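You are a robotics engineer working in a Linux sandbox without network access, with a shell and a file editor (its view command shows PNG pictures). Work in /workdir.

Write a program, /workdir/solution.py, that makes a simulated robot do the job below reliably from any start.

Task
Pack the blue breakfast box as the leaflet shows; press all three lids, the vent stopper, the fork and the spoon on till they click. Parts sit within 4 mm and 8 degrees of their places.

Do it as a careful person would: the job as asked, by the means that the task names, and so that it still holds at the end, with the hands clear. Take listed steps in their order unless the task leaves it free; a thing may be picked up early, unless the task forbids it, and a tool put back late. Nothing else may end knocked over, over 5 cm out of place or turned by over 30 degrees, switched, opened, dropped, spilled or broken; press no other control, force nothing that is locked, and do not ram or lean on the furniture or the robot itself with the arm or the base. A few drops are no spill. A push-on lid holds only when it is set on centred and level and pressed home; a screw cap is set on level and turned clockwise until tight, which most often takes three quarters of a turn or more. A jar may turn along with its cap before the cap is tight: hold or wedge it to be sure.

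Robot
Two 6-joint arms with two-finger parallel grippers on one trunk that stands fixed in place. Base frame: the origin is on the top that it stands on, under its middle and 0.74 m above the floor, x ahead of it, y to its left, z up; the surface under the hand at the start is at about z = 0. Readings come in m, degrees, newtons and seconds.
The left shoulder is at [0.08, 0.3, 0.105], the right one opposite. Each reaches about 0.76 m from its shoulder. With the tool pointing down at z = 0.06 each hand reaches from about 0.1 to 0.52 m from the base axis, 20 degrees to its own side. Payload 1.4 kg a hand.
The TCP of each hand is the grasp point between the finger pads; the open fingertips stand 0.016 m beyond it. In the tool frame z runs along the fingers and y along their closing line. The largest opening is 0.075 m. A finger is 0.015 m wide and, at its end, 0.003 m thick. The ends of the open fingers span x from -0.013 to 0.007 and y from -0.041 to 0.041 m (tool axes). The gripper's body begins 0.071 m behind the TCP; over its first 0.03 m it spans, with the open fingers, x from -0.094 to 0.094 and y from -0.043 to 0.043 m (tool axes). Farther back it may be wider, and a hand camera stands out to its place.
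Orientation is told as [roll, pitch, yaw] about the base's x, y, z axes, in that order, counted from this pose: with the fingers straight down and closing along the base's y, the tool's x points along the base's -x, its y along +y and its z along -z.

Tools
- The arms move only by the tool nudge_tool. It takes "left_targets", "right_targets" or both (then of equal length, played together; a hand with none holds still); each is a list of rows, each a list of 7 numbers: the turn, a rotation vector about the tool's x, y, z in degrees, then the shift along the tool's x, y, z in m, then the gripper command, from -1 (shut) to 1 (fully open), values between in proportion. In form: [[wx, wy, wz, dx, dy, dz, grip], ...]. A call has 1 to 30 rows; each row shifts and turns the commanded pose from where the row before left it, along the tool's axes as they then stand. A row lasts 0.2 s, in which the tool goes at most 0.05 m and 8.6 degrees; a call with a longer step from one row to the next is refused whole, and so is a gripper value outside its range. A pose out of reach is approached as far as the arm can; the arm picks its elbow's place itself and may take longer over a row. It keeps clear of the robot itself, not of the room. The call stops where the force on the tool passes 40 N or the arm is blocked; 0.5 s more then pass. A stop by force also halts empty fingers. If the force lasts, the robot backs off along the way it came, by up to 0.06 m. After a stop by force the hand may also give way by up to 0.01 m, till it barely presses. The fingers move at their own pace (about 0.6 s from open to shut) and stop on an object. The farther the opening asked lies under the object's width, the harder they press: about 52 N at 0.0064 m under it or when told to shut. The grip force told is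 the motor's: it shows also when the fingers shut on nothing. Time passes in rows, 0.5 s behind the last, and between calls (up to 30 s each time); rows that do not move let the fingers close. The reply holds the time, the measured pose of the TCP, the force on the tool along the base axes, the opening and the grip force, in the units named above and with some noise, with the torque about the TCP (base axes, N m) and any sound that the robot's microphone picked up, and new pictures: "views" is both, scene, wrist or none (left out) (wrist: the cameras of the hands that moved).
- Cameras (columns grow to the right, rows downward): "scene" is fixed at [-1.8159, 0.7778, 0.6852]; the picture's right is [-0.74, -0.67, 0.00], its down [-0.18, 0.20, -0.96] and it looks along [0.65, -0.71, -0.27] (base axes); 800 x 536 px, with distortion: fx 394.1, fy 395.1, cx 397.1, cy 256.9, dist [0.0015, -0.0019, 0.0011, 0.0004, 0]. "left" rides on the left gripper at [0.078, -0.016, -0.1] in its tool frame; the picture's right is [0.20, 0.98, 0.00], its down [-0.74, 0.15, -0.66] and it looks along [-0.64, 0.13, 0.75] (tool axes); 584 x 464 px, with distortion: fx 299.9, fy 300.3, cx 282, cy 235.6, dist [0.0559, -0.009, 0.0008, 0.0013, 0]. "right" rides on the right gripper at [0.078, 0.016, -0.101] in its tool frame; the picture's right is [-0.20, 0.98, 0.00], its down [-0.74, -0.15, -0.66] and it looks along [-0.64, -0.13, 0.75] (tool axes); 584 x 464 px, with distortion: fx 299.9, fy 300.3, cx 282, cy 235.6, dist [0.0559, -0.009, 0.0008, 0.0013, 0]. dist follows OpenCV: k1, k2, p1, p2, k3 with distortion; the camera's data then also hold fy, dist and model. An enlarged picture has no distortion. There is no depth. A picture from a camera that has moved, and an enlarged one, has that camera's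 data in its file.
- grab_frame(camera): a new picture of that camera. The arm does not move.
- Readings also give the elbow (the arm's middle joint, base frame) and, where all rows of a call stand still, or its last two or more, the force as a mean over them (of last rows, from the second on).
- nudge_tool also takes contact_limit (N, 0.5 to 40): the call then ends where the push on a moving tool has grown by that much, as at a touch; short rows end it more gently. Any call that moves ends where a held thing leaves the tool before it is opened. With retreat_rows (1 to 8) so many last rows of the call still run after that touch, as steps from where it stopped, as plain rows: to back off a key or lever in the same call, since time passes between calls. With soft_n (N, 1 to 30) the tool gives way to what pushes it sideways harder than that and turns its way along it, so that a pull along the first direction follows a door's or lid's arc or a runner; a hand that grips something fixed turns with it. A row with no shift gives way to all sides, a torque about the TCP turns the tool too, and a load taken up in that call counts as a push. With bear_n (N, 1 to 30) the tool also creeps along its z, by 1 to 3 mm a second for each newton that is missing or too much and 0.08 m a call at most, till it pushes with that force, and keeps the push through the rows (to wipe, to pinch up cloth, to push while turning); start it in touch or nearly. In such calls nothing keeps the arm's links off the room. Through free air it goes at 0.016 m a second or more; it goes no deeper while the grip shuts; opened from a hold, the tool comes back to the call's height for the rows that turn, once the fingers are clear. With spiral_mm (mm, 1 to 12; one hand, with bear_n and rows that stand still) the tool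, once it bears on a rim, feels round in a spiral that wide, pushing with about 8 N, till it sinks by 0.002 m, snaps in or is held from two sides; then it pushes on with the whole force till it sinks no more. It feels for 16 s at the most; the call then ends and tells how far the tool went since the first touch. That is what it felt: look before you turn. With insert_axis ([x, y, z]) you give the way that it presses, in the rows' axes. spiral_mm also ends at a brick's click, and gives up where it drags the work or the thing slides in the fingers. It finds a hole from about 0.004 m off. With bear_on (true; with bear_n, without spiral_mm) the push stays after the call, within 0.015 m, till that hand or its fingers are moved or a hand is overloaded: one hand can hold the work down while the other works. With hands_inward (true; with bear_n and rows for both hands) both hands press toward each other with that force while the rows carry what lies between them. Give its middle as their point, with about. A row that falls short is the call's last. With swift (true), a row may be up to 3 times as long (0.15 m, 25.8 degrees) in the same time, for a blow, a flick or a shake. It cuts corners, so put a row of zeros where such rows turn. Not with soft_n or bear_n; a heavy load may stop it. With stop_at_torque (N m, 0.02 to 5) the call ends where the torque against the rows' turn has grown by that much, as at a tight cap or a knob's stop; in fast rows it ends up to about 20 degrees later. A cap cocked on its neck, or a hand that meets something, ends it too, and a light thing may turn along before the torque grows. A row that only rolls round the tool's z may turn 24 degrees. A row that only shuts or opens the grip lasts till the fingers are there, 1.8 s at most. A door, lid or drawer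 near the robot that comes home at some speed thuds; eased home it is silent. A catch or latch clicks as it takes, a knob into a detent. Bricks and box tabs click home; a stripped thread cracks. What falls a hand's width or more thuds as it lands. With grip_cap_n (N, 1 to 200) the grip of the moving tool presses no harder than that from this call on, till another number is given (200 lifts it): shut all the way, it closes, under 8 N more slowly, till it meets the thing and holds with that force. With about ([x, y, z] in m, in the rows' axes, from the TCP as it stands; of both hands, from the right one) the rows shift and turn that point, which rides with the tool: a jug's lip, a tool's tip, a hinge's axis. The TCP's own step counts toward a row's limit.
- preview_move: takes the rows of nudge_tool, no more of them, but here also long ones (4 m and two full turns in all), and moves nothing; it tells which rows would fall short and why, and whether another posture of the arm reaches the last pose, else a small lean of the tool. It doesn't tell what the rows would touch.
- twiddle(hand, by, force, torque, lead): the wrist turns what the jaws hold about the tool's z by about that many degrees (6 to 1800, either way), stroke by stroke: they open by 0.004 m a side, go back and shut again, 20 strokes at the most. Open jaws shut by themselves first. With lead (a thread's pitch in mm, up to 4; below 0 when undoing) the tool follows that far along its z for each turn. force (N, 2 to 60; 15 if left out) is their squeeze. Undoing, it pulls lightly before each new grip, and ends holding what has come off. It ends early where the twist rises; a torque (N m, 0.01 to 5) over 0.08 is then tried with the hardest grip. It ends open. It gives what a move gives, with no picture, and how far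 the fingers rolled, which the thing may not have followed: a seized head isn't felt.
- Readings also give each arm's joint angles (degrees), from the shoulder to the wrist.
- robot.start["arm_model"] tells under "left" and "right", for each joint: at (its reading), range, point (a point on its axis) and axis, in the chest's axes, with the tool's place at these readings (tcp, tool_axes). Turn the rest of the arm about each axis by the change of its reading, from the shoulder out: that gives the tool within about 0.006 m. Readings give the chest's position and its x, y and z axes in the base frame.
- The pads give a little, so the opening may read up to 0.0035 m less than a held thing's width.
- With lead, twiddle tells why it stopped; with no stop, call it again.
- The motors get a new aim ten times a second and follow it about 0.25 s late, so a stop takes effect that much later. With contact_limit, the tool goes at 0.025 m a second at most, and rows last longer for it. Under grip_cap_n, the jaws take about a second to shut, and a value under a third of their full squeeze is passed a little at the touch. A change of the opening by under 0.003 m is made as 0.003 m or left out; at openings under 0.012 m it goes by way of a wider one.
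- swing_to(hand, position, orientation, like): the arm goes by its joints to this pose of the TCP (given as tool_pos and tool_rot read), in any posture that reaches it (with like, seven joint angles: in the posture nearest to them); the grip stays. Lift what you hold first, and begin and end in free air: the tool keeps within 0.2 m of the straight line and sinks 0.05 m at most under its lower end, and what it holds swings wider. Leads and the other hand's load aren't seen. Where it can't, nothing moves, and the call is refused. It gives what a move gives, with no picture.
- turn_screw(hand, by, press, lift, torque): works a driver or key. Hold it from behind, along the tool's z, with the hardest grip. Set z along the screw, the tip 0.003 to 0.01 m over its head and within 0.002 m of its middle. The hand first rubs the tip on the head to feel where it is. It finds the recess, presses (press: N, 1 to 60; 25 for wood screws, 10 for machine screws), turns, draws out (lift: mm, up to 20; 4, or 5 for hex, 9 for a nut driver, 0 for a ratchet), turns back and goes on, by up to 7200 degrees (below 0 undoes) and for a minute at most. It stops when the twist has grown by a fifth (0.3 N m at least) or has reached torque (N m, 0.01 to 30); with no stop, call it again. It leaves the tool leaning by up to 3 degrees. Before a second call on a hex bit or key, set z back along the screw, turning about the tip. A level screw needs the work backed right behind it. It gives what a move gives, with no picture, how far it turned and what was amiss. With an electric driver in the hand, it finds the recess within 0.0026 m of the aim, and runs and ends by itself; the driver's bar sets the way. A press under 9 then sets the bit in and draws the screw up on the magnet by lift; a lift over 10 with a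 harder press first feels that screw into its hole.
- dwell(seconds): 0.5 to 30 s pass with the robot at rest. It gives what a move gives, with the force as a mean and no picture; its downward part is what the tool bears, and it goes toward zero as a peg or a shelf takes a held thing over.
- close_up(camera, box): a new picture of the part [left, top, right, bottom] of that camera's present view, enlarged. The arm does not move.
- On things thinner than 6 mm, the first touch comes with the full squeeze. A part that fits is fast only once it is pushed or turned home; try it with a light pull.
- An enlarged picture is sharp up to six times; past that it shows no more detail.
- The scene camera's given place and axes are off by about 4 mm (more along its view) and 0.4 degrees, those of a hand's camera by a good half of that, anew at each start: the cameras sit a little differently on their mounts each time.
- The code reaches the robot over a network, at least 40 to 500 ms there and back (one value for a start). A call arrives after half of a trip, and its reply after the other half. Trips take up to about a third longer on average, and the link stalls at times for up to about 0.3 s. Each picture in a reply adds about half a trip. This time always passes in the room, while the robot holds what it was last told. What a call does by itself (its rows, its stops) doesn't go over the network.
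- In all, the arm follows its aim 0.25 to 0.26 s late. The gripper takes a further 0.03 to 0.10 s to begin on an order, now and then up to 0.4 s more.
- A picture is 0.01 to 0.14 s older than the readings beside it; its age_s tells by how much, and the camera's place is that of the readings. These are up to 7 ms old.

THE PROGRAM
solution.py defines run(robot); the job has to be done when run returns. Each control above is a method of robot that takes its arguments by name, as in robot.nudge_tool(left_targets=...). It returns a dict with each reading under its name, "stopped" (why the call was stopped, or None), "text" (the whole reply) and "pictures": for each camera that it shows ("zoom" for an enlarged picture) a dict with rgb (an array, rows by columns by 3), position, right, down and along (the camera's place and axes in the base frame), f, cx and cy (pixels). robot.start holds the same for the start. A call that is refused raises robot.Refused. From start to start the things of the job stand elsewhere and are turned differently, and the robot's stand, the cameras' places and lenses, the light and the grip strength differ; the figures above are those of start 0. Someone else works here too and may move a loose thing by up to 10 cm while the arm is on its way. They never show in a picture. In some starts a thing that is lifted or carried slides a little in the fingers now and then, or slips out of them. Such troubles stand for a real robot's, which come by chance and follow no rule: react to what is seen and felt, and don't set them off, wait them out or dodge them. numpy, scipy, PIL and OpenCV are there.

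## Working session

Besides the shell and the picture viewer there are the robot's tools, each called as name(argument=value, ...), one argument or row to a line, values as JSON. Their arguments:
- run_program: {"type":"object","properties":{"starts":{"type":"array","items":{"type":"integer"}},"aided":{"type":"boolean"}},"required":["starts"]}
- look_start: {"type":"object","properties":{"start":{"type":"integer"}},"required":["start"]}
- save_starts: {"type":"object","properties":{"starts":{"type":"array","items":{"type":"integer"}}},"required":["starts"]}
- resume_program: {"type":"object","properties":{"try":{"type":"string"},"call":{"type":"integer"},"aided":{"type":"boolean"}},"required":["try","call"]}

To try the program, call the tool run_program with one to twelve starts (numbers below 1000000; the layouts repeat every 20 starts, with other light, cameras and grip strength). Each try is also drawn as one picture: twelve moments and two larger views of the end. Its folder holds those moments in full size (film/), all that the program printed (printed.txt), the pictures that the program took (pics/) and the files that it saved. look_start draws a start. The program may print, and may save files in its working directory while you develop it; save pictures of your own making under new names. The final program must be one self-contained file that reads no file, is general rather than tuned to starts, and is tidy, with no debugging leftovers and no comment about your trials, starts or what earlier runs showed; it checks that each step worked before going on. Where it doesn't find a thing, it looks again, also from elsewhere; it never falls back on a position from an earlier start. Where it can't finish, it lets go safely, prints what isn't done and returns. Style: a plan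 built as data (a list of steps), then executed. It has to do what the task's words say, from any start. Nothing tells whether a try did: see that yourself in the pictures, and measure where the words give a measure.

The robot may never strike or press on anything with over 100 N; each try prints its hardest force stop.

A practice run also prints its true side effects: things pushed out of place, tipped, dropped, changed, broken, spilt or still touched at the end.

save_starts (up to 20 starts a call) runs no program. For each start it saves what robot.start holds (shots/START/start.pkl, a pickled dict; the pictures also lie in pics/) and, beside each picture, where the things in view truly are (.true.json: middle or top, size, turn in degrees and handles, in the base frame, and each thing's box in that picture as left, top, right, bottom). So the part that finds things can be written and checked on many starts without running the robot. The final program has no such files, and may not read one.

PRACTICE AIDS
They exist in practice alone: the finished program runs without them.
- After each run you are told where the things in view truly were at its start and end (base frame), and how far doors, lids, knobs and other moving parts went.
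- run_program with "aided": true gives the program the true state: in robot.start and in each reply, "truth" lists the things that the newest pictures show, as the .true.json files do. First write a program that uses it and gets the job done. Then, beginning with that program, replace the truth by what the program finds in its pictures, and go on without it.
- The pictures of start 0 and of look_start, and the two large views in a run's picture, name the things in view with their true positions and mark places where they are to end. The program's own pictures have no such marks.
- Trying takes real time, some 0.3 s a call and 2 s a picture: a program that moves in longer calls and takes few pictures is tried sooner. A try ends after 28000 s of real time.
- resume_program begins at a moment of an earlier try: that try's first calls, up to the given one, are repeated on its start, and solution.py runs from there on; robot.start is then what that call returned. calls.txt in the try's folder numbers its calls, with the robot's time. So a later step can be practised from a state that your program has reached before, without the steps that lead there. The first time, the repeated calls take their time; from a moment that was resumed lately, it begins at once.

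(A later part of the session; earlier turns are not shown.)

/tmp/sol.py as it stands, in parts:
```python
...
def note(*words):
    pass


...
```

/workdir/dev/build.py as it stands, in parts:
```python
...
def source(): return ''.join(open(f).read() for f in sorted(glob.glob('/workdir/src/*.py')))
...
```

```bash
cd /workdir; cat src/j_skills.py src/k_plan.py; cat dev/wrap.py dev/build.py dev/stub.py
```

```text
# -------------------------------------------------------------------- skills

SURVEY = np.radians([(8, 16, 83, 79, -33, 97), (7, -33, 125, 79, -36, 90), (-30, -24, 127, 75, -36, 87),
                     (-86, -48, 129, 73, -40, 91), (-25, -45, 127, 69, 36, -98), (-14, 6, 80, 79, 39, -93),
                     (22, -6, 87, 80, 36, -85), (108, -47, 128, 66, 36, -100)])
PARK = np.radians([65, -3, 85, 84, 0, 0])
TIPS = shift(z=16 * MM)
FIRM = np.r_[np.array([0.5, 3, 0.5]) * DEG, np.array([2, 0.7, 1.5]) * MM]
SLID = np.r_[np.array([0.7, 10, 0.7]) * DEG, np.array([6, 0.7, 6]) * MM]


def note(*words):
    pass


def corners(shape, T):
    return apply(T, block(*zip(shape.low, shape.high)))


def stray(shape, T, seat):
    """How far a part at T is off its seat: the most that any of its corners is aside, and its height."""
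    turned = inverse(seat) @ T
    off = corners(shape, turned) - corners(shape, np.eye(4)) if shape.radius > 0.035 else turned[None, :3, 3]
    return norm(off[:, :2]).max(), off[:, 2].mean()


class Packer:

    def __init__(self, robot):
        self.arms = [Arm(robot, hand) for hand in MIRROR]
        self.world = World(THINGS)

    def other(self, arm):
        return self.arms[arm is self.arms[0]]

    def obstacles(self, arm):
        return self.world.shapes(arm.held) + self.other(arm).shapes()

    def travel(self, arm, q, alone=True):
        """Moves an arm to a posture, as a rule after parking the other one."""
        if arm.margin(q) < -10 * DEG:
            raise Setback('a pose is out of reach')
        if alone:
            self.park(self.other(arm))
        if np.abs(q - arm.q).max() > 1 * DEG:
            stopped = arm.follow(arm.route(q, self.obstacles(arm)))
            if stopped:
                arm.rise(HOVER / 2)
                raise Setback(stopped)
        if alone and norm(arm.tool[:3, 3] - arm.model.tool(q)[:3, 3]) > 25 * MM:
            raise Setback('the arm fell short')

    def park(self, arm):
        if np.abs(PARK * MIRROR[arm.hand] - arm.q).max() > 5 * DEG:
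            self.travel(arm, PARK * MIRROR[arm.hand], alone=False)

    def survey(self):
        sets = []
        for arm in self.arms:
            sets.append([])
            for q in SURVEY * MIRROR[arm.hand]:
                arm.follow(np.linspace(arm.q, q, int(np.abs(q - arm.q).max() / 0.1) + 2)[1:])
                sets[-1].append(arm.look())
        calibrate(sets)
        self.world.fixtures = [(POLE, self.arms[0].model.foot)] + [
            (FOOT, arm.model.foot @ shift(*arm.model.chain.base[:2])) for arm in self.arms]
        self.world.survey(sum(sets, []))

    def vantages(self, arm, point, slant, distance, avoid=(), demerit=lambda eye: 0):
        """Up to three postures from which the arm's camera sees the point at about this slant and distance, best first."""
        q, cameras = arm.stances
        away = cameras[:, :3, 3] - point
        local = -np.einsum('nji,nj->ni', cameras[:, :3, :3], away)
        aside = norm((local[:, :2] / local[:, 2:].clip(1e-3) - [0, -0.42]) / [0.3, 0.17])
        cost = (aside ** 4 + ((np.arccos(unit(away)[:, 2]) - slant) / (12 * DEG)) ** 2
                + (3 * np.log(norm(away) / distance)) ** 2 + 0.5 * np.abs(q - arm.q).max(1))
        other = self.other(arm).shapes() + list(avoid)
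        cost += 12 * ramp(cdist(cameras[:, :3, 3], [apply(T, shape.middle)[0] for shape, T in other]).min(1), 0.28, 0.15)
        best = np.argsort(cost)[:200 if avoid else 60]
        room = np.minimum(gaps(arm.skin(q[best], OPEN), self.world.shapes(), 0.05) + 0.03,
                          gaps(arm.skin(q[best], OPEN), other, 0.08, table=False))
        found = []
        for _, i in sorted((cost[i] + 40 * (0.08 - gap) + demerit(cameras[i, :3, 3]), i) for i, gap in zip(best, room) if gap > 0.05):
            if len(found) < 3 and all(norm(away[i] - away[j]) > 0.1 for j in found):
                found.append(i)
        return list(q[found])

    def guess(self, thing, slack=3.0):
        tilted = lean_of(thing.pose) > 2 * DEG and not thing.parent
        return Guess(thing.kind.shape, self.world.tint(thing), thing.pose, doubt(4 if tilted else 0.3, slack, slack, 1))

    def accept(self, thing, guess):
        """Takes a measured pose over if the fit was good."""
        note('sight', thing.name, twist(shift(*-thing.middle) @ guess.pose @ inverse(thing.pose) @ shift(*thing.middle)), guess)
        good = merit(guess) > 0.3 and (guess.match > 0.55 or guess.shape.radius < 0.1)
        if good and thing.kind.shape.radius > 0.1:
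            self.world.move(thing, guess.pose)
        elif good:
            thing.pose = guess.pose
        return good

    def sight(self, thing, views, slacks=(3, 10)):
        """Measures a thing near where it should be, farther out if it fits badly there; tells whether it is there."""
        guesses = []
        for slack in slacks:
            if not guesses or guesses[-1].match < 0.92:
                guesses.append(self.guess(thing, slack))
                fit(views, guesses[-1:], self.world.screens(thing), min(slack + 2, thing.kind.reach) * MM)
        return self.accept(thing, max(guesses, key=lambda guess: merit(guess) + 0.03 * (guess is guesses[0])))

    def find(self, thing):
        """Looks for a thing that is not where it was, from more and more places."""
        note('find', thing.name)
        views, point = [], np.r_[thing.middle[:2], 0.02]
        for arm in sorted(self.arms, key=lambda arm: norm(arm.model.chain.base - point)):
            if not arm.held:
                arm.opening = OPEN
                for q in self.vantages(arm, point, 20 * DEG, 0.3) + list(SURVEY * MIRROR[arm.hand]):
                    self.travel(arm, q)
                    views.append(arm.look())
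                    if len(views) > 1 and self.world.search([thing], views):
                        note('found', thing.pose[:3, 3] * 1000, lean_of(thing.pose) / DEG)
                        thing.lost = False
                        return
        raise Setback(f'the {thing.name} is not to be seen')

    def pick(self, carry, thing):
        """Closes in on a part, sighting it on the way, and grips it."""
        arm, box = carry.arm, self.world['box']
        marks = [thing.parent.base] if thing.parent else [thing]
        if not thing.parent and self.world.over_box(thing) and not self.world['box lid'].parent:
            marks.insert(0, box)
        arm.opening = OPEN
        top = max(apply(t.pose, t.kind.shape.corners)[:, 2].max() for t in [thing] + marks)
        clear = top - (thing.pose @ carry.hold @ TIPS)[2, 3] + 10 * MM
        self.travel(arm, arm.model.joints(arm.above(thing.pose @ carry.hold, max(HOVER, clear + 15 * MM))))
        for low in (False, True):
            view = arm.look()
            for mark in marks:
                if not self.sight(mark, [view]):
                    arm.rise(HOVER * low)
                    mark.lost = True
                    raise Setback(f'the {mark.name} is not where it was')
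            arm.opening = arm.roomiest(thing.pose @ carry.hold, carry.width, self.world.shapes(thing))
            if not low:
                arm.plumb(shift(z=clear) @ thing.pose @ carry.hold, 8 * MM)
        left = arm.lower(thing.pose @ carry.hold, clear - 6 * MM)
        note('down', left * 1000, twist(inverse(thing.pose @ carry.hold) @ arm.tool))
        if left > 4 * MM:
            arm.rise(HOVER)
            raise Setback(f'the fingers did not get round the {thing.name}')
        for _ in range(2):
            arm.grip(thing.kind.shut * MM, grip_cap_n=thing.kind.squeeze)
        if not arm.grips(thing.kind, carry.width):
            arm.grip(max(arm.reading('width') + 5 * MM, carry.width + 2 * PLAY))
            arm.rise(HOVER)
            thing.lost = True
            raise Setback(f'the {thing.name} is not in the hand')
        arm.held, arm.in_hand, arm.gripped, thing.parent = thing, inverse(carry.hold), carry.width, None
        arm.in_hand[[0, 2], 3] = (inverse(arm.tool) @ thing.pose)[[0, 2], 3]

    def let_go(self, arm, rise):
        thing, arm.held = arm.held, None
        thing.pose = arm.tool @ arm.in_hand
        arm.grip(arm.roomiest(arm.tool, arm.gripped, self.world.shapes(thing)))
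        arm.rise(rise)

    def post_watcher(self, arm, T):
        """Puts the other hand's camera where it sees the held part from a new side, with the tool at T."""
        watcher, shape = self.other(arm), arm.held.kind.shape
        points = apply(T @ arm.in_hand, shape.points[::1 + len(shape.points) // 60])
        middle, hand = points.mean(0), hand_shapes(T, arm.gripped) + [(BRACKET, T)]
        own = unit((T @ arm.model.mount)[:3, 3] - middle)

        def demerit(eye):
            hidden = np.any([part.hides(apply(inverse(at), eye)[0], apply(inverse(at), points), 3 * MM * (part is PALM)) for part, at in hand], axis=0)
            return 8 * hidden.mean() + 4 * (unit(eye - middle) @ own).clip(0) ** 4

        for q in self.vantages(watcher, middle, (40 if shape is BOX_LID else 55) * DEG, 0.38, arm.shapes(arm.model.joints(T)), demerit)[:1]:
            watcher.opening = OPEN
            self.travel(watcher, q, alone=False)
            return watcher

    def watch(self, watcher, mark, *others):
        """The watcher's view, set right by a mark whose pose is known; None if the mark does not show."""
        holder = self.other(watcher)
        view = watcher.look(np.vstack([corners(t.kind.shape, t.pose) for t in (mark, *others)]))
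        view.load = [(shape, T) for shape, T in holder.shapes() if shape is not holder.held.kind.shape]
        guess, before = self.guess(mark, 0.1), view.camera
        guess.doubt /= 5
        fit([view], [guess], self.world.screens(mark), 15 * MM, [view])
        note('watcher', mark.name, twist(shift(*-mark.middle) @ view.camera @ inverse(before) @ shift(*mark.middle)), guess)
        return view if guess.match > 0.55 and merit(guess) > 0.4 else None

    def peek(self, arm, base, watcher):
        """Draws the held part away for a moment; gives the pose of what it hid, as seen from the watcher."""
        q = arm.q
        self.travel(arm, arm.lifted(q, 0.7), alone=False)
        view = watcher and self.watch(watcher, base)
        base.lost = not view
        if base.lost:
            raise Setback(f'the {base.name} is not where it was')
        self.travel(arm, q, alone=False)
        return inverse(view.camera) @ base.pose

    def measure_held(self, arm, views, others, free):
        """Fits the held part, along with other guesses; a part that is not free is taken to be in the hand as it was."""
        thing, tool = arm.held, views[0].tool
        screens = [(shape, T) for shape, T in self.world.screens(thing) if all(shape is not g.shape for g in others)]
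        held = Guess(thing.kind.shape, self.world.tint(thing), tool @ arm.in_hand, FIRM if free else FIRM / 5, tool)
        fit(views, others + [held], screens, (5 if free else 3) * MM, views[1:])
        note('held', thing.name, twist(inverse(tool) @ held.pose @ inverse(arm.in_hand)), held)
        if free and held.match < 0.85:
            slides = [Guess(held.shape, held.colour, tool @ shift(z=z * MM) @ spin(1, angle * DEG) @ arm.in_hand, SLID, tool)
                      for z, angle in product((3, 10), (-10, 0, 10))]
            for slid in slides:
                fit(views, [slid], screens + [(g.shape, g.pose) for g in others], 6 * MM)
            held = max([held] + slides, key=lambda guess: merit(guess) + 0.1 * (guess is held))
            note('slid?', twist(inverse(tool) @ held.pose @ inverse(arm.in_hand)), held)
        if merit(held) > 0.35:
            thing.pose, arm.in_hand = held.pose, inverse(tool) @ held.pose

    def line_up(self, arm, parent, watcher, hidden, free):
        """Measures the held part and what it goes to, with both cameras; tells whether that is still there.

        hidden is the pose from peek, if the part hides what it goes to.
        """
        thing, base, views = arm.held, parent.base, [arm.look()]
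        if hidden is None:
            self.sight(base, views)
            views += filter(None, [watcher and self.watch(watcher, base, thing)])
            fixed = self.guess(base)
            self.measure_held(arm, views, [fixed], free)
            base.lost = not self.accept(base, fixed)
        else:
            self.measure_held(arm, views, [], free)
            views += filter(None, [self.watch(watcher, thing)])
            if len(views) > 1:
                self.measure_held(arm, views, [], False)
                self.world.move(base, views[1].camera @ hidden)
        if free and parent is not base and not base.lost:
            self.sight(parent, views, [1])
            note('onto', ('truth', parent, parent.pose, self.world['box']))
        note('at', ('truth', thing, thing.pose, self.world['box']))
        return not base.lost

    def put(self, carry, step):
        """Brings the held part over its seat, lowers it, presses it home if it clicks, and lets go."""
        arm, thing, parent = carry.arm, carry.arm.held, self.world[step.into]
        clear, meet = step.clear * MM, step.meet * MM

        def above(height=0):
            return shift(z=height) @ parent.pose @ carry.seat @ inverse(arm.in_hand)

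        def look(free):
            if not self.line_up(arm, parent, watcher, hidden, free):
                arm.rise(clear + 30 * MM - arm.height_over(above()))
                raise Setback(f'the {parent.base.name} is not where it was')

        self.travel(arm, arm.model.joints(above(clear + 15 * MM)))
        watcher = self.post_watcher(arm, above(meet))
        arm.snapped = False
        for _ in range(4):
            hidden = self.peek(arm, parent, watcher) if thing.kind.shape is BOX_LID else None
            look(True)
            arm.lower(above(meet + 9 * MM), clear - meet - 6 * MM)
            look(meet > 0)
            arm.lower(above(), meet + 6 * MM, meet + 3 * MM)
            self.line_up(arm, parent, watcher, hidden, False)
            parent.base.lost = False
            aside, high = stray(thing.kind.shape, thing.pose, parent.pose @ carry.seat)
            note('down', aside * 1000, high * 1000, arm.height_over(above()) * 1000)
            if step.clicks and not arm.snapped and aside < 2.5 * MM and high < meet + 2.5 * MM:
                arm.press()
                note('pressed', arm.snapped, twist(inverse(above()) @ arm.tool))
            if arm.snapped if step.clicks else aside < 4 * MM and high < 3.5 * MM:
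                self.let_go(arm, clear + 10 * MM)
                thing.parent, thing.seat = parent, step.pose if parent is parent.base else parent.seat @ step.pose
                return
            arm.rise(clear + 15 * MM - high)
        raise Setback(f'the {thing.name} does not go in')

    def set_down(self, carry):
        arm, thing = carry.arm, carry.arm.held
        self.travel(arm, arm.model.joints(arm.above(carry.seat @ inverse(arm.in_hand), HOVER * 0.75)))
        arm.lower(carry.seat @ inverse(arm.in_hand), 5 * MM)
        self.let_go(arm, HOVER)
        thing.pose = carry.seat

    def inspect(self, thing):
        """Looks down on a part that was put in; gives the seat nearest to it."""
        base = thing.base
        arm = min(self.arms, key=lambda arm: norm(arm.tool[:3, 3] - thing.middle))
        self.park(self.other(arm))
        arm.opening = OPEN
        for q in self.vantages(arm, thing.middle, 5 * DEG, 0.23):
            self.travel(arm, q)
            views = [arm.look()]
            if not self.sight(base, views):
                continue
            if base is thing:
                return thing.pose
            seat = min(alike(thing.kind, base.pose @ thing.seat), key=lambda T: norm(rotvec(inverse(T) @ thing.pose)))
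            thing.pose = shift(*(thing.pose - seat)[:2, 3]) @ seat
            if self.sight(thing, views):
                note('seated', twist(inverse(seat) @ thing.pose), ('truth', thing, thing.pose, self.world['box']))
                return seat
        thing.lost, thing.parent = True, None
        raise Setback(f'the {thing.name} is not in its place')

    def adjust(self, thing, seat, tried):
        """Takes a part that is a little off its seat and shifts it there."""
        carry = choose_carry(self.world, self.arms, thing, seat[None], HOVER, tried)
        if not np.isfinite(carry.cost):
            raise Setback(f'there is no room to take the {thing.name}')
        arm, parent = carry.arm, thing.parent
        offset = inverse(thing.pose) @ seat
        offset = shift(*offset[:2, 3]) @ spin(2, yaw_of(offset) * bool(thing.kind.period))
        self.pick(carry, thing)
        goal = thing.pose @ offset @ inverse(arm.in_hand)
        arm.rise(4 * MM)
        arm.lower(goal, 2.5 * MM)
        self.let_go(arm, HOVER)
        thing.parent = parent

    def do(self, step):
        """Carries out a step, trying again after setbacks; tells whether its part is in place."""
        thing, parent = self.world[step.part], self.world[step.into]
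        tried, carry = [], None
        for _ in range(12):
            try:
                for lost in self.world.things.values():
                    if lost.lost:
                        self.find(lost)
                if thing.parent:
                    seat = self.inspect(thing)
                    off = twist(inverse(seat) @ thing.pose)
                    if norm(off[3:5]) < step.play * MM and abs(off[2]) * bool(thing.kind.period) < 4 * DEG:
                        return True
                    if step.play < 3:
                        self.adjust(thing, seat, tried)
                        continue
                if not any(arm.held for arm in self.arms):
                    goals = alike(thing.kind, parent.pose @ step.pose)
                    carry = choose_carry(self.world, self.arms, thing, goals, (step.clear + 15) * MM, tried)
                    note('carry', step.part, carry.arm.hand, carry.cost, carry.relay, np.arccos(-(thing.pose @ carry.hold)[2, 2]) / DEG)
                    if not np.isfinite(carry.cost):
                        return False
                    if not carry.relay:
                        carry.seat = inverse(parent.pose) @ carry.seat
                    self.pick(carry, thing)
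                    carry.arm.rise(HOVER)
                if carry.relay:
                    self.set_down(carry)
                else:
                    self.put(carry, step)
            except Setback as setback:
                note('setback', setback)
                if 'not to be seen' in str(setback):
                    return False
                tried += [carry] * (carry is not None and not thing.lost and not carry.arm.held)
        return False


# ---------------------------------------------------------------------- plan

@dataclass
class Step:
    """Seats a part in another; the seat is x, y, z in mm and a turn in degrees.

    clear, meet: how far above its seat it is clear of everything, and first meets what takes it, in mm.
    """
    part: str
    into: str
    seat: tuple
    clear: float
    meet: float
    play: float
    clicks: bool = False

    @property
    def pose(self):
        return shift(*np.array(self.seat[:3]) * MM) @ spin(2, self.seat[3] * DEG)


THINGS = [
    ('leaflet', 'leaflet', 'white'), ('one board', 'board', 'grey'), ('other board', 'board', 'grey'),
    ('box', 'box', 'blue'), ('box lid', 'box lid', 'pale'),
    ('long divider', 'long divider', 'pale'), ('short divider', 'short divider', 'pale'),
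    ('first sandwich', 'sandwich', 'toast'), ('second sandwich', 'sandwich', 'toast'),
    ('red pot', 'pot', 'red'), ('red pot lid', 'pot lid', 'red'),
    ('green pot', 'pot', 'green'), ('green pot lid', 'pot lid', 'green'),
    ('stopper', 'stopper', 'orange'), ('fork', 'fork', 'orange'), ('spoon', 'spoon', 'orange'),
]

PLAN = [
    Step('long divider', 'box', (20.1, 0, 4, 0), 52, 50, 3.5),
    Step('short divider', 'box', (57.5, 0, 4, 90), 52, 50, 3.5),
    Step('red pot', 'box', (58, -30.5, 4, 0), 52, 0, 2.9),
    Step('green pot', 'box', (58, 30.5, 4, 0), 52, 0, 2.9),
    Step('red pot lid', 'red pot', (0, 0, 28, 0), 25, 8, 2.3, clicks=True),
    Step('green pot lid', 'green pot', (0, 0, 28, 0), 25, 8, 2.3, clicks=True),
    Step('first sandwich', 'box', (-37.5, -27, 5, 0), 51, 0, 2.5),
    Step('second sandwich', 'box', (-37.5, 27, 5, 0), 51, 0, 2.5),
    Step('box lid', 'box', (0, 0, 48.3, 0), 15, 9, 5, clicks=True),
    Step('stopper', 'box lid', (74, 0, 6, 0), 25, 5, 5, clicks=True),
    Step('fork', 'box lid', (0, -43, 15, 0), 20, 7, 5, clicks=True),
    Step('spoon', 'box lid', (0, 43, 15, 0), 20, 7, 5, clicks=True),
]


def run(robot):
    packer = Packer(robot)
    packer.survey()
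    for step in PLAN:
        if not packer.do(step):
            print('not done:', step.part)
            return
    for arm in packer.arms:
        packer.park(arm)
"""Runs the built program with a log."""
import os; os.environ['OMP_NUM_THREADS']=os.environ['OPENBLAS_NUM_THREADS']='1'
import sys,time,traceback,pickle,numpy as np,cv2
cv2.setNumThreads(1)
import build,rec
np.set_printoptions(precision=1,suppress=True,linewidth=200)
NAMES={'box':'breakfast box','first sandwich':'sandwich','second sandwich':'sandwich','red pot':'red dip pot','green pot':'green dip pot','stopper':'vent stopper'}
def consts(S):
    out={n:v for n,v in vars(S).items() if isinstance(v,S.Shape)}; out.update({'K'+n:k for n,k in S.KINDS.items()}); return out
def dump(S,packer,robot,name):
    ids={id(v):n for n,v in consts(S).items()}; ids[id(robot)]='robot'
    class P(pickle.Pickler):
        def persistent_id(s,o):
            if isinstance(o,S.View): return 'none'
            if isinstance(o,dict) and 'pictures' in o: return 'reply'
            return ids.get(id(o))
    P(open(name,'wb')).dump(packer)
def undump(S,robot,name):
    c=consts(S); c.update(robot=robot,none=None,reply=robot.start)
    class U(pickle.Unpickler):
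        def persistent_load(s,n): return c[n]
    return U(open(name,'rb')).load()
def hook(S,robot,f,states=True):
    U=np.r_[[S.DEG]*3,[S.MM]*3]
    def fmt(w):
        if isinstance(w,S.Guess): return 'm%.2f s%.0f'%(w.match,w.seen*1000)
        if isinstance(w,np.ndarray) and w.shape==(6,): return '['+' '.join('%.1f'%x for x in w/U)+']'
        if isinstance(w,float): return '%.3g'%w
        if isinstance(w,tuple) and w and w[0]=='truth': return versus(*w[1:])
        return str(w)
    def true(thing,T):
        c=[t for t in robot.truth or [] if t['name'].endswith(NAMES.get(thing.name,thing.name))]
        return min(c,key=lambda t:S.norm(np.array(t['centre'])-T[:3,3])) if c else None
    def versus(thing,T,box):
        M=T@S.shift(*thing.kind.shape.middle); e=S.inverse(box.pose)@M; per=thing.kind.period
        out='est(%.1f %.1f %.1f %.1f)'%(*e[:3,3]*1000,S.wrap(S.yaw_of(e),per/1.999)/S.DEG if per else 0)
        a,b=true(thing,M),true(box,box.pose)
        if a and b:
            y=b['yaw']*S.DEG; y+=np.pi*(abs(S.wrap(y-S.yaw_of(box.pose)))>2)
            p=S.apply(S.inverse(S.shift(*b['centre'])@S.shift(z=-0.028)@S.spin(2,y)),np.array(a['centre']))[0]*1000
            out+=' true(%.1f %.1f %.1f %.0f t%.0f)'%(*p,S.wrap(a['yaw']-b['yaw'],90) if per else 0,a['tilt'])
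        return out
    def note(*w): print('#%d/%d'%(robot.n,robot.npic),*map(fmt,w),file=f,flush=True)
    S.note=note; send=S.Arm.send
    def logged(arm,rows,**o):
        r=send(arm,rows,**o); R=arm.reply; extra={k:v for k,v in R.items() if k not in('text','pictures','stopped','t','truth','stops so far') and not k.startswith(('left_','right_','chest','stopped in')) and 'joints allow' not in k and 'head pan' not in k}
        print('   .%d %s n%d'%(robot.n,arm.hand[0],len(rows)),' '.join('%s=%s'%(k[:4],v) for k,v in o.items() if k not in('touching','insert_axis')),np.array(arm.reading('tool_pos'))*1000,'F',np.array(arm.reading('ft_force')).round(),'w%.1f g%.0f'%(arm.reading('width')*1000,arm.reading('gripper_force')),(r or '').replace('stopped in ','').replace('the force on the tool ','')[:70],str(extra or '')[:300],file=f,flush=True)
        return r
    S.Arm.send=logged
    do=S.Packer.do
    def saved(packer,step):
        note('STEP',step.part)
        if states: dump(S,(packer,S.PLAN.index(step)),robot,'state_%d.pkl'%robot.n)
        return do(packer,step)
    S.Packer.do=saved
def run(robot):
    S=build.load(); open('source.py','w').write(build.source()); robot=rec.Rec(robot); f=open('log.txt','w'); hook(S,robot,f)
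    try:
        if robot.start['t']>1:
            packer,i=undump(S,robot,open('/workdir/dev/resume.txt').read().strip())
            S.PLAN[:]=S.PLAN[i:i+int(os.environ.get('NSTEP',open('/workdir/dev/nstep.txt').read()))]; packer.survey=lambda:None
            S.Packer.__new__=staticmethod(lambda *a:packer); S.Packer.__init__=lambda *a:None; S.Packer.survey=lambda s:None; del packer.survey
        S.run(robot)
    except Exception: traceback.print_exc(file=f); f.flush(); print(traceback.format_exc()[-300:])
import glob
def source(): return ''.join(open(f).read() for f in sorted(glob.glob('/workdir/src/*.py')))
def load():
    import types,sys
    m=types.ModuleType('sol'); sys.modules['sol']=m; open('/tmp/sol.py','w').write(source()); exec(compile(source(),'/tmp/sol.py','exec'),m.__dict__); return m
import sys; sys.path.insert(0,'/workdir/dev')
from wrap import run
```

```bash
cd /workdir; cat > dev/final.py <<'EOF'
"""Writes the standalone program (no notes)."""
import re,sys,ast,build
s=build.source()
s=s.replace("def note(*words):\n    pass\n\n\n","")
s=''.join(l for l in s.splitlines(True) if not re.match(r'\s*note\(',l) and '# dev' not in l)
assert 'note' not in s
ast.parse(s)
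open(sys.argv[1] if len(sys.argv)>1 else '/workdir/solution.py','w').write(s)
print(len(s.splitlines()),'lines')
EOF
./py final.py /tmp/final.py; cat dev/ed.py dev/rp.py dev/base.py dev/t4.py dev/rec.py lg py
```

```text
1661 lines
def edit(p,*pairs):
    p='/workdir/'+p; s=open(p).read()
    for a,b in pairs:
        assert s.count(a)==1,(p,a,s.count(a))
        s=s.replace(a,b)
    open(p,'w').write(s)
def between(p,start,end,new):
    p='/workdir/'+p; s=open(p).read(); assert s.count(start)==1,(start,s.count(start)); a=s.index(start); b=s.index(end,a+1) if end else len(s)
    open(p,'w').write(s[:a]+new+s[b:])
"""Replays a run from one of its saved states."""
from base import *
import wrap as W_
def replay(run,state,stop,out=sys.stdout):
    run='/workdir/runs/'+run; robot=rec.Replay(run,stop); robot.n=state; robot.npic=sum(1 for c in robot.calls[:state] if isinstance(c[2],dict) and c[2].get('pictures'))
    robot.start=next(c[2] for c in robot.calls[:state][::-1] if c[0]=='nudge_tool')
    W_.hook(S,robot,out,False); packer,i=W_.undump(S,robot,f'{run}/state_{state}.pkl')
    robot.arms=packer.arms
    return robot,packer,i
def go(packer,i):
    try:
        for step in PLAN[i:]: packer.do(step)
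    except rec.End as e: print('end',e)
import os; os.environ['OMP_NUM_THREADS']=os.environ['OPENBLAS_NUM_THREADS']='1'
import sys,pickle,time,glob,json
import numpy as np,cv2
cv2.setNumThreads(1)
import build,rec; S=build.load()
from sol import *
np.set_printoptions(precision=2,suppress=True,linewidth=200)
SURV=(0,1,2,3,4,5,6,8,9,10,13,15); HANDS=('left','right'); U6=np.r_[[DEG]*3,[MM]*3]
def hcat(ims):
    H=max(i.shape[0] for i in ims); return np.hstack([np.pad(i,((0,H-i.shape[0]),(0,4),(0,0))) for i in ims])
def vcat(ims):
    W=max(i.shape[1] for i in ims); return np.vstack([np.pad(i,((0,4),(0,W-i.shape[1]),(0,0))) for i in ims])
def grid(ims,n): return vcat([hcat(ims[i:i+n]) for i in range(0,len(ims),n)])
def save(im,n='a'): cv2.imwrite(f'/workdir/v/{n}.png',im[:,:,::-1])
def survey(s,redo=False):
    run=f'/workdir/runs/008_start{s}'; st,calls=rec.load(run); M={h:Model(st,h) for h in HANDS}
    V=[View(M[k['camera']],M[k['camera']].chain.solve(read_pose(p[2],k['camera'])),0.075,rec.withrgb(r)['pictures']['zoom']) for p,(n,k,r) in zip(calls,calls[1:]) if n=='close_up']
    if redo or not os.path.exists(run+'/cal.pkl'):
        t=time.time(); cnt=calibrate([V[:8],V[8:]]); print(s,cnt,'%.1fs'%(time.time()-t))
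        pickle.dump(([(m.errors,m.wood) for m in M.values()],[v.camera for v in V]),open(run+'/cal.pkl','wb'))
    E,C=pickle.load(open(run+'/cal.pkl','rb'))
    for m,(e,w) in zip(M.values(),E): m.set(e); m.wood=w
    for v,c in zip(V,C): v.place(c)
    return M,V
def truth(s):
    out={}
    for f in glob.glob(f'/workdir/shots/{s}/pics/*.true.json'):
        for t in json.load(open(f))['things']: out[(t['name'],tuple(t['centre']))]=t
    return list(out.values())
def draw(view,items,k=1,crop=None,screens=()):
    im=view.rgb; x0=y0=0
    if crop is not None:
        p=view.pixels(crop); x0,y0=np.clip(p.min(0)-8,0,view.size-10).astype(int); x1,y1=np.clip(p.max(0)+8,10,view.size).astype(int); im=im[y0:max(y1,y0+9),x0:max(x1,x0+9)]
        if k>20: k=k/max(im.shape[:2])
    im=cv2.resize(im,None,fx=k,fy=k,interpolation=cv2.INTER_CUBIC)
    for sh,T in items:
        i,o,outer=sh.edges(apply(inverse(T),view.eye)[0]); P=apply(T,sh.points[i]); ok=view.shows(P,list(screens))
        for p,u in zip((view.pixels(P[ok])-[x0,y0]+0.5)*k-0.5,outer[ok]): cv2.circle(im,(int(p[0]*8),int(p[1]*8)),7,(0,255,255) if u else (255,0,255),-1,cv2.LINE_AA,3)
    return im
"""Plans all carries of the 20 layouts from the truth."""
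from base import *
NM={'blue breakfast box':'box','green dip pot':'green pot','red dip pot':'red pot','orange vent stopper':'stopper','orange fork':'fork','orange spoon':'spoon','black packing board':'one board','grey packing board':'other board'}
def world_of(s):
    st=pickle.load(open(f'/workdir/shots/{s}/start.pkl','rb'))
    class R: start=st
    arms=[Arm(R,h) for h in HANDS]; W=World(THINGS); n=0
    for a in arms: e=a.model.errors.copy(); e[6:12]=0; a.model.set(e)
    for t in truth(s):
        name=NM.get(t['name'],t['name'])
        if name=='toasted sandwich': name=('first sandwich','second sandwich')[n%2]; n+=1
        if name not in W.things: continue
        th=W[name]; yaw=t['yaw']*DEG+(np.pi/2 if name in('short divider','leaflet') else 0)
        if name=='leaflet': yaw=wrap(yaw,np.pi)
        R_=spin(2,yaw)@(spin(1,np.pi/2) if t['tilt']>60 else np.eye(4))
        th.pose=shift(*t['centre'])@R_@shift(*-th.kind.shape.middle)
        if 'board' in name: th.pose[2,3]=0
    W.fixtures=[(POLE,np.eye(4))]+[(FOOT,shift(*a.model.chain.base[:2])) for a in arms]+[(sh,t.pose@T) for t in W.things.values() if t.pose is not None for sh,T in t.kind.stands]
    x,y=np.meshgrid(np.arange(CELLS[0])*CELL+CORNER[0],np.arange(CELLS[1])*CELL+CORNER[1]); W.bare=((x>0.05)&(x<0.55)&(abs(y)<0.55)).astype(np.uint8)
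    return W,arms
if __name__=='__main__':
  for s in map(int,sys.argv[1:]):
    W,arms=world_of(s); out=[]
    for st in PLAN:
        th,par=W[st.part],W[st.into]
        if th.pose is None: out.append('?'); th.pose=par.pose@st.pose; continue
        t=time.time(); c=choose_carry(W,arms,th,alike(th.kind,par.pose@st.pose),(st.clear+15)*MM,[])
        out.append('%s%.1f%s'%(c.arm.hand[0],c.cost,'R'*c.relay)); th.pose=par.pose@st.pose
    print(s,*out,flush=True)
"""Records the robot's replies so that a try can be replayed offline."""
import pickle,glob,cv2,numpy as np
def strip(r):
    r=dict(r); r['pictures']={c:{k:v for k,v in p.items() if k!='rgb'} for c,p in r.get('pictures',{}).items()}; return r
class Rec:
    def __init__(s,robot):
        s._r=robot; s.Refused=robot.Refused; s.start=robot.start; s.f=open('calls.pkl','wb'); pickle.dump(strip(robot.start),s.f); s.n=0; s.npic=0; s.truth=None
    def __getattr__(s,name):
        def call(**k):
            s.n+=1
            try: r=getattr(s._r,name)(**k)
            except s.Refused as e:
                pickle.dump((name,k,str(e)),s.f); s.f.flush(); raise
            if r.get('pictures'): s.npic+=1; s.truth=r.get('truth')
            pickle.dump((name,k,strip(r)),s.f); s.f.flush(); return r
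        return call
def load(run):
    out=[]
    with open(run+'/calls.pkl','rb') as f:
        try:
            while True: out.append(pickle.load(f))
        except (EOFError,pickle.UnpicklingError): pass
    files=sorted(glob.glob(run+'/pics/*_zoom.png'),key=lambda f:int(f.split('/')[-1].split('_')[0])); i=int('zoom' in out[0]['pictures'])
    for name,k,r in out[1:]:
        if isinstance(r,dict) and 'zoom' in r['pictures']:
            r['pictures']['zoom']['file']=files[i] if i<len(files) else None; i+=1
    return out[0],out[1:]
def withrgb(r):
    r=dict(r); r['pictures']={c:dict(p,rgb=cv2.imread(p['file'])[:,:,::-1].copy()) for c,p in r['pictures'].items()}; return r
class End(BaseException): pass
class Replay:
    class Refused(Exception): pass
    def __init__(s,run,stop=None):
        s.start,s.calls=load(run); s.n=0; s.npic=0; s.stop=stop; s.truth=None; s.arms=[]
    def __getattr__(s,name):
        def call(**k):
            if s.n>=len(s.calls) or (s.stop and s.n>=s.stop): raise End()
            if name=='nudge_tool' and s.calls[s.n][0]!=name: return withrgb(dict(next(c[2] for c in s.calls[:s.n][::-1] if c[0]==name),stopped=None))
            while name=='close_up' and s.calls[s.n][0]=='nudge_tool':
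                for a in s.arms: a.reply=s.calls[s.n][2]
                s.n+=1
            if name=='nudge_tool':
                for a in s.arms: a.reply=s.calls[s.n][2]
            nm,kk,r=s.calls[s.n]; s.n+=1
            if nm!=name: raise End(f'call {s.n}: {name} but recorded {nm}')
            if isinstance(r,str): raise s.Refused(r)
            if r.get('pictures'): s.npic+=1; s.truth=r.get('truth')
            return withrgb(r)
        return call
#!/bin/bash
# lg run from to [width] : log lines whose call number lies in the range
awk -v a=${2:-0} -v b=${3:-99999} '{s=$1; gsub(/[#.]/,"",s); split(s,n,"/"); if (s !~ /^[0-9]/ || (n[1]+0>=a && n[1]+0<=b)) print}' /workdir/runs/$1/log.txt | sed -E 's/  +/ /g; s/\[ /[/g; s/-0\.0/0/g; s/\.0\b//g; s/([0-9])\. /\1 /g; s/([0-9])\.\]/\1]/g' | cut -c1-${4:-200}
#!/bin/bash
cd /workdir/dev; PYTHONPATH=$PYTHONPATH:/workdir/dev exec python "$@"
```

run_program(
  starts=[14,16,17,18,19,9],
  aided=true,
)

```text
start 14: the program ran to its end; ended at 848 s after 418 calls; force stops 0; side effects: none; picture: runs/020_start14/film.png
truly, at the start (base frame, m): blue breakfast box middle [0.245, -0.002, 0.028], turned -102.0 degrees; long divider middle [0.354, 0.178, 0.033], turned -90.0 degrees; short divider middle [0.209, 0.18, 0.033], turned 0.0 degrees; green dip pot middle [0.16, 0.422, 0.028], turned 93.0 degrees; red dip pot middle [0.184, 0.345, 0.028], turned -90.0 degrees; toasted sandwich middle [0.45, 0.311, 0.024], turned 117.0 degrees; toasted sandwich middle [0.376, 0.444, 0.024], turned -37.0 degrees; green pot lid middle [0.264, 0.26, 0.015], turned -90.0 degrees; red pot lid middle [0.078, 0.155, 0.005], turned 89.0 degrees; box lid middle [0.403, -0.346, 0.026], turned 12.0 degrees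; orange fork middle [0.171, -0.258, 0.023], turned -88.0 degrees; orange spoon middle [0.231, -0.256, 0.023], turned -88.0 degrees; grey packing board middle [0.294, 0.285, 0.013], turned -90.0 degrees; black packing board middle [0.282, -0.301, 0.009], turned -88.0 degrees; napkin middle [0.276, -0.57, 0.024], its own corners [[0.283, -0.585, 0.001], [0.339, -0.651, 0.005], [0.352, -0.579, 0.031], [0.157, -0.483, 0.003]], 23% lying open; leaflet middle [0.562, 0.008, 0.133], turned -90.0 degrees
truly, at the end (base frame, m): blue breakfast box middle [0.242, -0.001, 0.028], turned -102.0 degrees; long divider middle [0.238, -0.022, 0.027], turned -102.0 degrees; short divider middle [0.231, -0.056, 0.027], turned -102.0 degrees; toasted sandwich middle [0.224, 0.042, 0.02], turned 78.0 degrees; toasted sandwich middle [0.276, 0.032, 0.02], turned -102.0 degrees; green pot lid middle [0.262, -0.064, 0.037], turned 16.0 degrees; box lid middle [0.242, -0.001, 0.064], turned -102.0 degrees; orange vent stopper middle [0.131, -0.173, 0.019], turned 64.0 degrees; orange fork middle [0.171, -0.258, 0.023], turned -88.0 degrees; orange spoon middle [0.231, -0.256, 0.023], turned -88.0 degrees; black packing board middle [0.282, -0.301, 0.009], turned -88.0 degrees; grey packing board middle [0.294, 0.285, 0.013], turned -90.0 degrees; napkin middle [0.276, -0.57, 0.024], its own corners [[0.283, -0.585, 0.001], [0.339, -0.651, 0.005], [0.352, -0.579, 0.031], [0.157, -0.483, 0.003]], 23% lying open
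not done: stopper

start 16: the program ran to its end; ended at 158 s after 77 calls; force stops 0; side effects: none; picture: runs/020_start16/film.png
truly, at the start (base frame, m): blue breakfast box middle [0.317, -0.078, 0.028], turned -104.0 degrees; long divider middle [0.404, 0.128, 0.033], turned -90.0 degrees; short divider middle [0.259, 0.13, 0.033], turned 0.0 degrees; green dip pot middle [0.175, 0.103, 0.023], turned -60.0 degrees; red dip pot middle [0.234, 0.295, 0.028], turned -90.0 degrees; toasted sandwich middle [0.394, 0.323, 0.026], turned 179.0 degrees; toasted sandwich middle [0.419, 0.218, 0.026], turned 0.0 degrees; red pot lid middle [0.285, 0.391, 0.013], turned 1.0 degrees; box lid middle [0.404, -0.325, 0.026], turned -90.0 degrees; orange fork middle [0.234, -0.309, 0.023], turned -90.0 degrees; orange spoon middle [0.294, -0.308, 0.023], turned -90.0 degrees; black packing board middle [0.344, -0.355, 0.009], turned -90.0 degrees; grey packing board middle [0.344, 0.235, 0.013], turned -90.0 degrees; leaflet middle [0.608, -0.072, 0.133], turned -87.0 degrees; napkin middle [0.326, -0.62, 0.024], its own corners [[0.333, -0.635, 0.001], [0.389, -0.701, 0.005], [0.402, -0.629, 0.031], [0.207, -0.533, 0.003]], 23% lying open; black parts board middle [0.384, 0.25, -0.271], turned -90.0 degrees
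truly, at the end (base frame, m): blue breakfast box middle [0.318, -0.078, 0.028], turned -103.0 degrees; long divider middle [0.314, -0.099, 0.027], turned -103.0 degrees; short divider middle [0.259, 0.13, 0.033], turned 0.0 degrees; green dip pot middle [0.175, 0.103, 0.023], turned -60.0 degrees; red dip pot middle [0.234, 0.295, 0.028], turned -90.0 degrees; toasted sandwich middle [0.394, 0.323, 0.026], turned 179.0 degrees; toasted sandwich middle [0.419, 0.218, 0.026], turned 0.0 degrees; green pot lid middle [0.314, 0.21, 0.015], turned -90.0 degrees; red pot lid middle [0.285, 0.391, 0.013], turned 1.0 degrees; box lid middle [0.404, -0.325, 0.026], turned -90.0 degrees; orange fork middle [0.234, -0.309, 0.023], turned -90.0 degrees; orange spoon middle [0.294, -0.308, 0.023], turned -90.0 degrees; napkin middle [0.326, -0.62, 0.024], its own corners [[0.333, -0.635, 0.001], [0.389, -0.701, 0.005], [0.402, -0.629, 0.031], [0.207, -0.533, 0.003]], 23% lying open; leaflet middle [0.608, -0.072, 0.133], turned -87.0 degrees; grey packing board middle [0.344, 0.235, 0.013], turned -90.0 degrees; black packing board middle [0.344, -0.355, 0.009], turned -90.0 degrees
2 * MM if thing.parent else 2 * PLAY), HOVER if thing.parent else HOVER / 2, world.shapes()) + ranks for arm in arms]
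                         ~~~~~~~~~~~^~~~~~~
ValueError: matmul: Input operand 0 does not have enough dimensions (has 0, gufunc core with signature (n?,k),(k,m?)->(n?,m?) requires 1)

start 17: the program ran to its end; ended at 1104 s after 499 calls; force stops 0; side effects: none; picture: runs/020_start17/film.png
truly, at the start (base frame, m): blue breakfast box middle [0.295, -0.049, 0.028], turned -93.0 degrees; long divider middle [0.354, 0.128, 0.033], turned -90.0 degrees; short divider middle [0.209, 0.13, 0.033], turned 0.0 degrees; green dip pot middle [0.125, 0.207, 0.023], turned -12.0 degrees; red dip pot middle [0.184, 0.295, 0.028], turned -90.0 degrees; toasted sandwich middle [0.297, 0.404, 0.023], turned 118.0 degrees; toasted sandwich middle [0.09, 0.127, 0.016], turned -3.0 degrees; red pot lid middle [0.186, 0.369, 0.015], turned 75.0 degrees; box lid middle [0.343, -0.299, 0.026], turned -92.0 degrees; orange vent stopper middle [0.159, -0.177, 0.019], turned -125.0 degrees; orange fork middle [0.173, -0.277, 0.023], turned -92.0 degrees; orange spoon middle [0.233, -0.279, 0.023], turned -92.0 degrees; black packing board middle [0.282, -0.327, 0.009], turned -92.0 degrees; grey packing board middle [0.294, 0.235, 0.013], turned -90.0 degrees; leaflet middle [0.551, -0.073, 0.133], turned -89.0 degrees; napkin middle [0.276, -0.62, 0.024], its own corners [[0.283, -0.635, 0.001], [0.339, -0.701, 0.005], [0.352, -0.629, 0.031], [0.157, -0.533, 0.003]], 23% lying open
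truly, at the end (base frame, m): blue breakfast box middle [0.297, -0.047, 0.028], turned -93.0 degrees; long divider middle [0.295, -0.069, 0.027], turned -93.0 degrees; toasted sandwich middle [0.27, -0.009, 0.02], turned -93.0 degrees; box lid middle [0.297, -0.047, 0.064], turned -93.0 degrees; orange vent stopper middle [0.293, -0.12, 0.063], turned -143.0 degrees; orange fork middle [0.254, -0.044, 0.068], turned -93.0 degrees; orange spoon middle [0.339, -0.048, 0.068], turned -93.0 degrees; napkin middle [0.276, -0.62, 0.024], its own corners [[0.283, -0.635, 0.001], [0.339, -0.701, 0.005], [0.352, -0.629, 0.031], [0.157, -0.533, 0.003]], 23% lying open; black packing board middle [0.282, -0.327, 0.009], turned -92.0 degrees; grey packing board middle [0.294, 0.235, 0.013], turned -90.0 degrees

start 18: the program ran to its end; ended at 1565 s after 1390 calls; force stops 14, the hardest at 42 N; side effects: lunch vent is still touched; picture: runs/020_start18/film.png
truly, at the start (base frame, m): blue breakfast box middle [0.337, -0.066, 0.028], turned -114.0 degrees; long divider middle [0.404, 0.128, 0.033], turned -90.0 degrees; short divider middle [0.259, 0.13, 0.033], turned 0.0 degrees; green dip pot middle [0.136, 0.159, 0.018], turned 177.0 degrees; toasted sandwich middle [0.468, 0.38, 0.026], turned 16.0 degrees; toasted sandwich middle [0.419, 0.218, 0.026], turned 0.0 degrees; green pot lid middle [0.314, 0.21, 0.015], turned -90.0 degrees; red pot lid middle [0.255, 0.363, 0.015], turned -40.0 degrees; box lid middle [0.404, -0.325, 0.026], turned -90.0 degrees; orange fork middle [0.234, -0.309, 0.023], turned -90.0 degrees; orange spoon middle [0.294, -0.308, 0.023], turned -90.0 degrees; black packing board middle [0.344, -0.355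, 0.009], turned -90.0 degrees; grey packing board middle [0.344, 0.235, 0.013], turned -90.0 degrees; leaflet middle [0.603, -0.075, 0.133], turned -92.0 degrees; napkin middle [0.326, -0.62, 0.024], its own corners [[0.333, -0.635, 0.001], [0.389, -0.701, 0.005], [0.402, -0.629, 0.031], [0.207, -0.533, 0.003]], 23% lying open
truly, at the end (base frame, m): blue breakfast box middle [0.329, -0.029, 0.028], turned -118.0 degrees; long divider middle [0.318, -0.048, 0.027], turned -118.0 degrees; short divider middle [0.302, -0.079, 0.027], turned -118.0 degrees; toasted sandwich middle [0.322, 0.018, 0.02], turned -119.0 degrees; toasted sandwich middle [0.371, -0.007, 0.02], turned -118.0 degrees; box lid middle [0.329, -0.029, 0.064], turned -118.0 degrees; orange vent stopper middle [0.296, -0.094, 0.102], turned 29.0 degrees; orange fork middle [0.234, -0.308, 0.023], turned -90.0 degrees; orange spoon middle [0.294, -0.308, 0.023], turned -90.0 degrees; grey packing board middle [0.344, 0.236, 0.013], turned -90.0 degrees; black packing board middle [0.344, -0.355, 0.009], turned -90.0 degrees; leaflet middle [0.603, -0.075, 0.133], turned -92.0 degrees
not done: stopper

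start 19: the program ran to its end; ended at 858 s after 450 calls; force stops 0; side effects: none; picture: runs/020_start19/film.png
truly, at the start (base frame, m): blue breakfast box middle [0.296, -0.055, 0.028], turned -79.0 degrees; long divider middle [0.404, 0.128, 0.033], turned -90.0 degrees; short divider middle [0.259, 0.13, 0.033], turned 0.0 degrees; green dip pot middle [0.406, 0.242, 0.028], turned -62.0 degrees; red dip pot middle [0.234, 0.295, 0.028], turned -90.0 degrees; toasted sandwich middle [0.434, 0.345, 0.026], turned 129.0 degrees; toasted sandwich middle [0.268, 0.378, 0.026], turned 150.0 degrees; green pot lid middle [0.314, 0.21, 0.015], turned -90.0 degrees; red pot lid middle [0.503, 0.238, 0.013], turned -25.0 degrees; box lid middle [0.394, -0.314, 0.026], turned -92.0 degrees; orange vent stopper middle [0.154, -0.143, 0.009], turned 83.0 degrees; orange fork middle [0.225, -0.29, 0.023], turned -92.0 degrees; orange spoon middle [0.285, -0.292, 0.023], turned -92.0 degrees; grey packing board middle [0.344, 0.235, 0.013], turned -90.0 degrees; black packing board middle [0.333, -0.341, 0.009], turned -92.0 degrees; leaflet middle [0.596, -0.06, 0.133], turned -90.0 degrees
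truly, at the end (base frame, m): blue breakfast box middle [0.295, -0.06, 0.028], turned -79.0 degrees; long divider middle [0.3, -0.082, 0.027], turned -79.0 degrees; green dip pot middle [0.336, -0.109, 0.022], turned -123.0 degrees; toasted sandwich middle [0.26, -0.029, 0.02], turned 102.0 degrees; toasted sandwich middle [0.312, -0.018, 0.02], turned 102.0 degrees; red pot lid middle [0.277, -0.122, 0.037], turned -31.0 degrees; box lid middle [0.295, -0.06, 0.064], turned -79.0 degrees; orange vent stopper middle [0.309, -0.133, 0.063], turned 64.0 degrees; orange fork middle [0.252, -0.067, 0.068], turned -79.0 degrees; orange spoon middle [0.337, -0.051, 0.068], turned -79.0 degrees; napkin middle [0.326, -0.62, 0.024], its own corners [[0.333, -0.635, 0.001], [0.389, -0.701, 0.005], [0.402, -0.629, 0.031], [0.207, -0.533, 0.003]], 23% lying open; black packing board middle [0.333, -0.341, 0.009], turned -92.0 degrees; grey packing board middle [0.344, 0.235, 0.013], turned -90.0 degrees

start 9: the program ran to its end; ended at 926 s after 476 calls; force stops 0; side effects: none; picture: runs/020_start9/film.png
truly, at the start (base frame, m): blue breakfast box middle [0.334, -0.075, 0.028], turned -84.0 degrees; long divider middle [0.404, 0.128, 0.033], turned -90.0 degrees; short divider middle [0.259, 0.13, 0.033], turned 0.0 degrees; green dip pot middle [0.31, 0.072, 0.024], turned 130.0 degrees; red dip pot middle [0.234, 0.295, 0.028], turned -90.0 degrees; toasted sandwich middle [0.139, 0.161, 0.016], turned 44.0 degrees; toasted sandwich middle [0.342, 0.306, 0.026], turned -93.0 degrees; green pot lid middle [0.314, 0.21, 0.015], turned -90.0 degrees; red pot lid middle [0.416, 0.279, 0.015], turned -73.0 degrees; box lid middle [0.404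, -0.325, 0.026], turned -90.0 degrees; orange vent stopper middle [0.244, -0.443, 0.019], turned -112.0 degrees; orange fork middle [0.234, -0.309, 0.023], turned -90.0 degrees; orange spoon middle [0.294, -0.308, 0.023], turned -90.0 degrees; grey packing board middle [0.344, 0.235, 0.013], turned -90.0 degrees; black packing board middle [0.344, -0.355, 0.009], turned -90.0 degrees; leaflet middle [0.612, -0.042, 0.133], turned -88.0 degrees
truly, at the end (base frame, m): blue breakfast box middle [0.328, -0.073, 0.028], turned -82.0 degrees; long divider middle [0.331, -0.095, 0.027], turned -83.0 degrees; toasted sandwich middle [0.295, -0.041, 0.02], turned 98.0 degrees; red pot lid middle [0.306, -0.134, 0.037], turned 39.0 degrees; box lid middle [0.328, -0.073, 0.064], turned -82.0 degrees; orange vent stopper middle [0.337, -0.147, 0.063], turned -29.0 degrees; orange fork middle [0.285, -0.078, 0.068], turned -82.0 degrees; orange spoon middle [0.37, -0.067, 0.068], turned -83.0 degrees; napkin middle [0.326, -0.62, 0.024], its own corners [[0.333, -0.635, 0.001], [0.389, -0.701, 0.005], [0.402, -0.629, 0.031], [0.207, -0.533, 0.003]], 23% lying open; black packing board middle [0.344, -0.355, 0.009], turned -90.0 degrees; grey packing board middle [0.344, 0.235, 0.013], turned -90.0 degrees
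```

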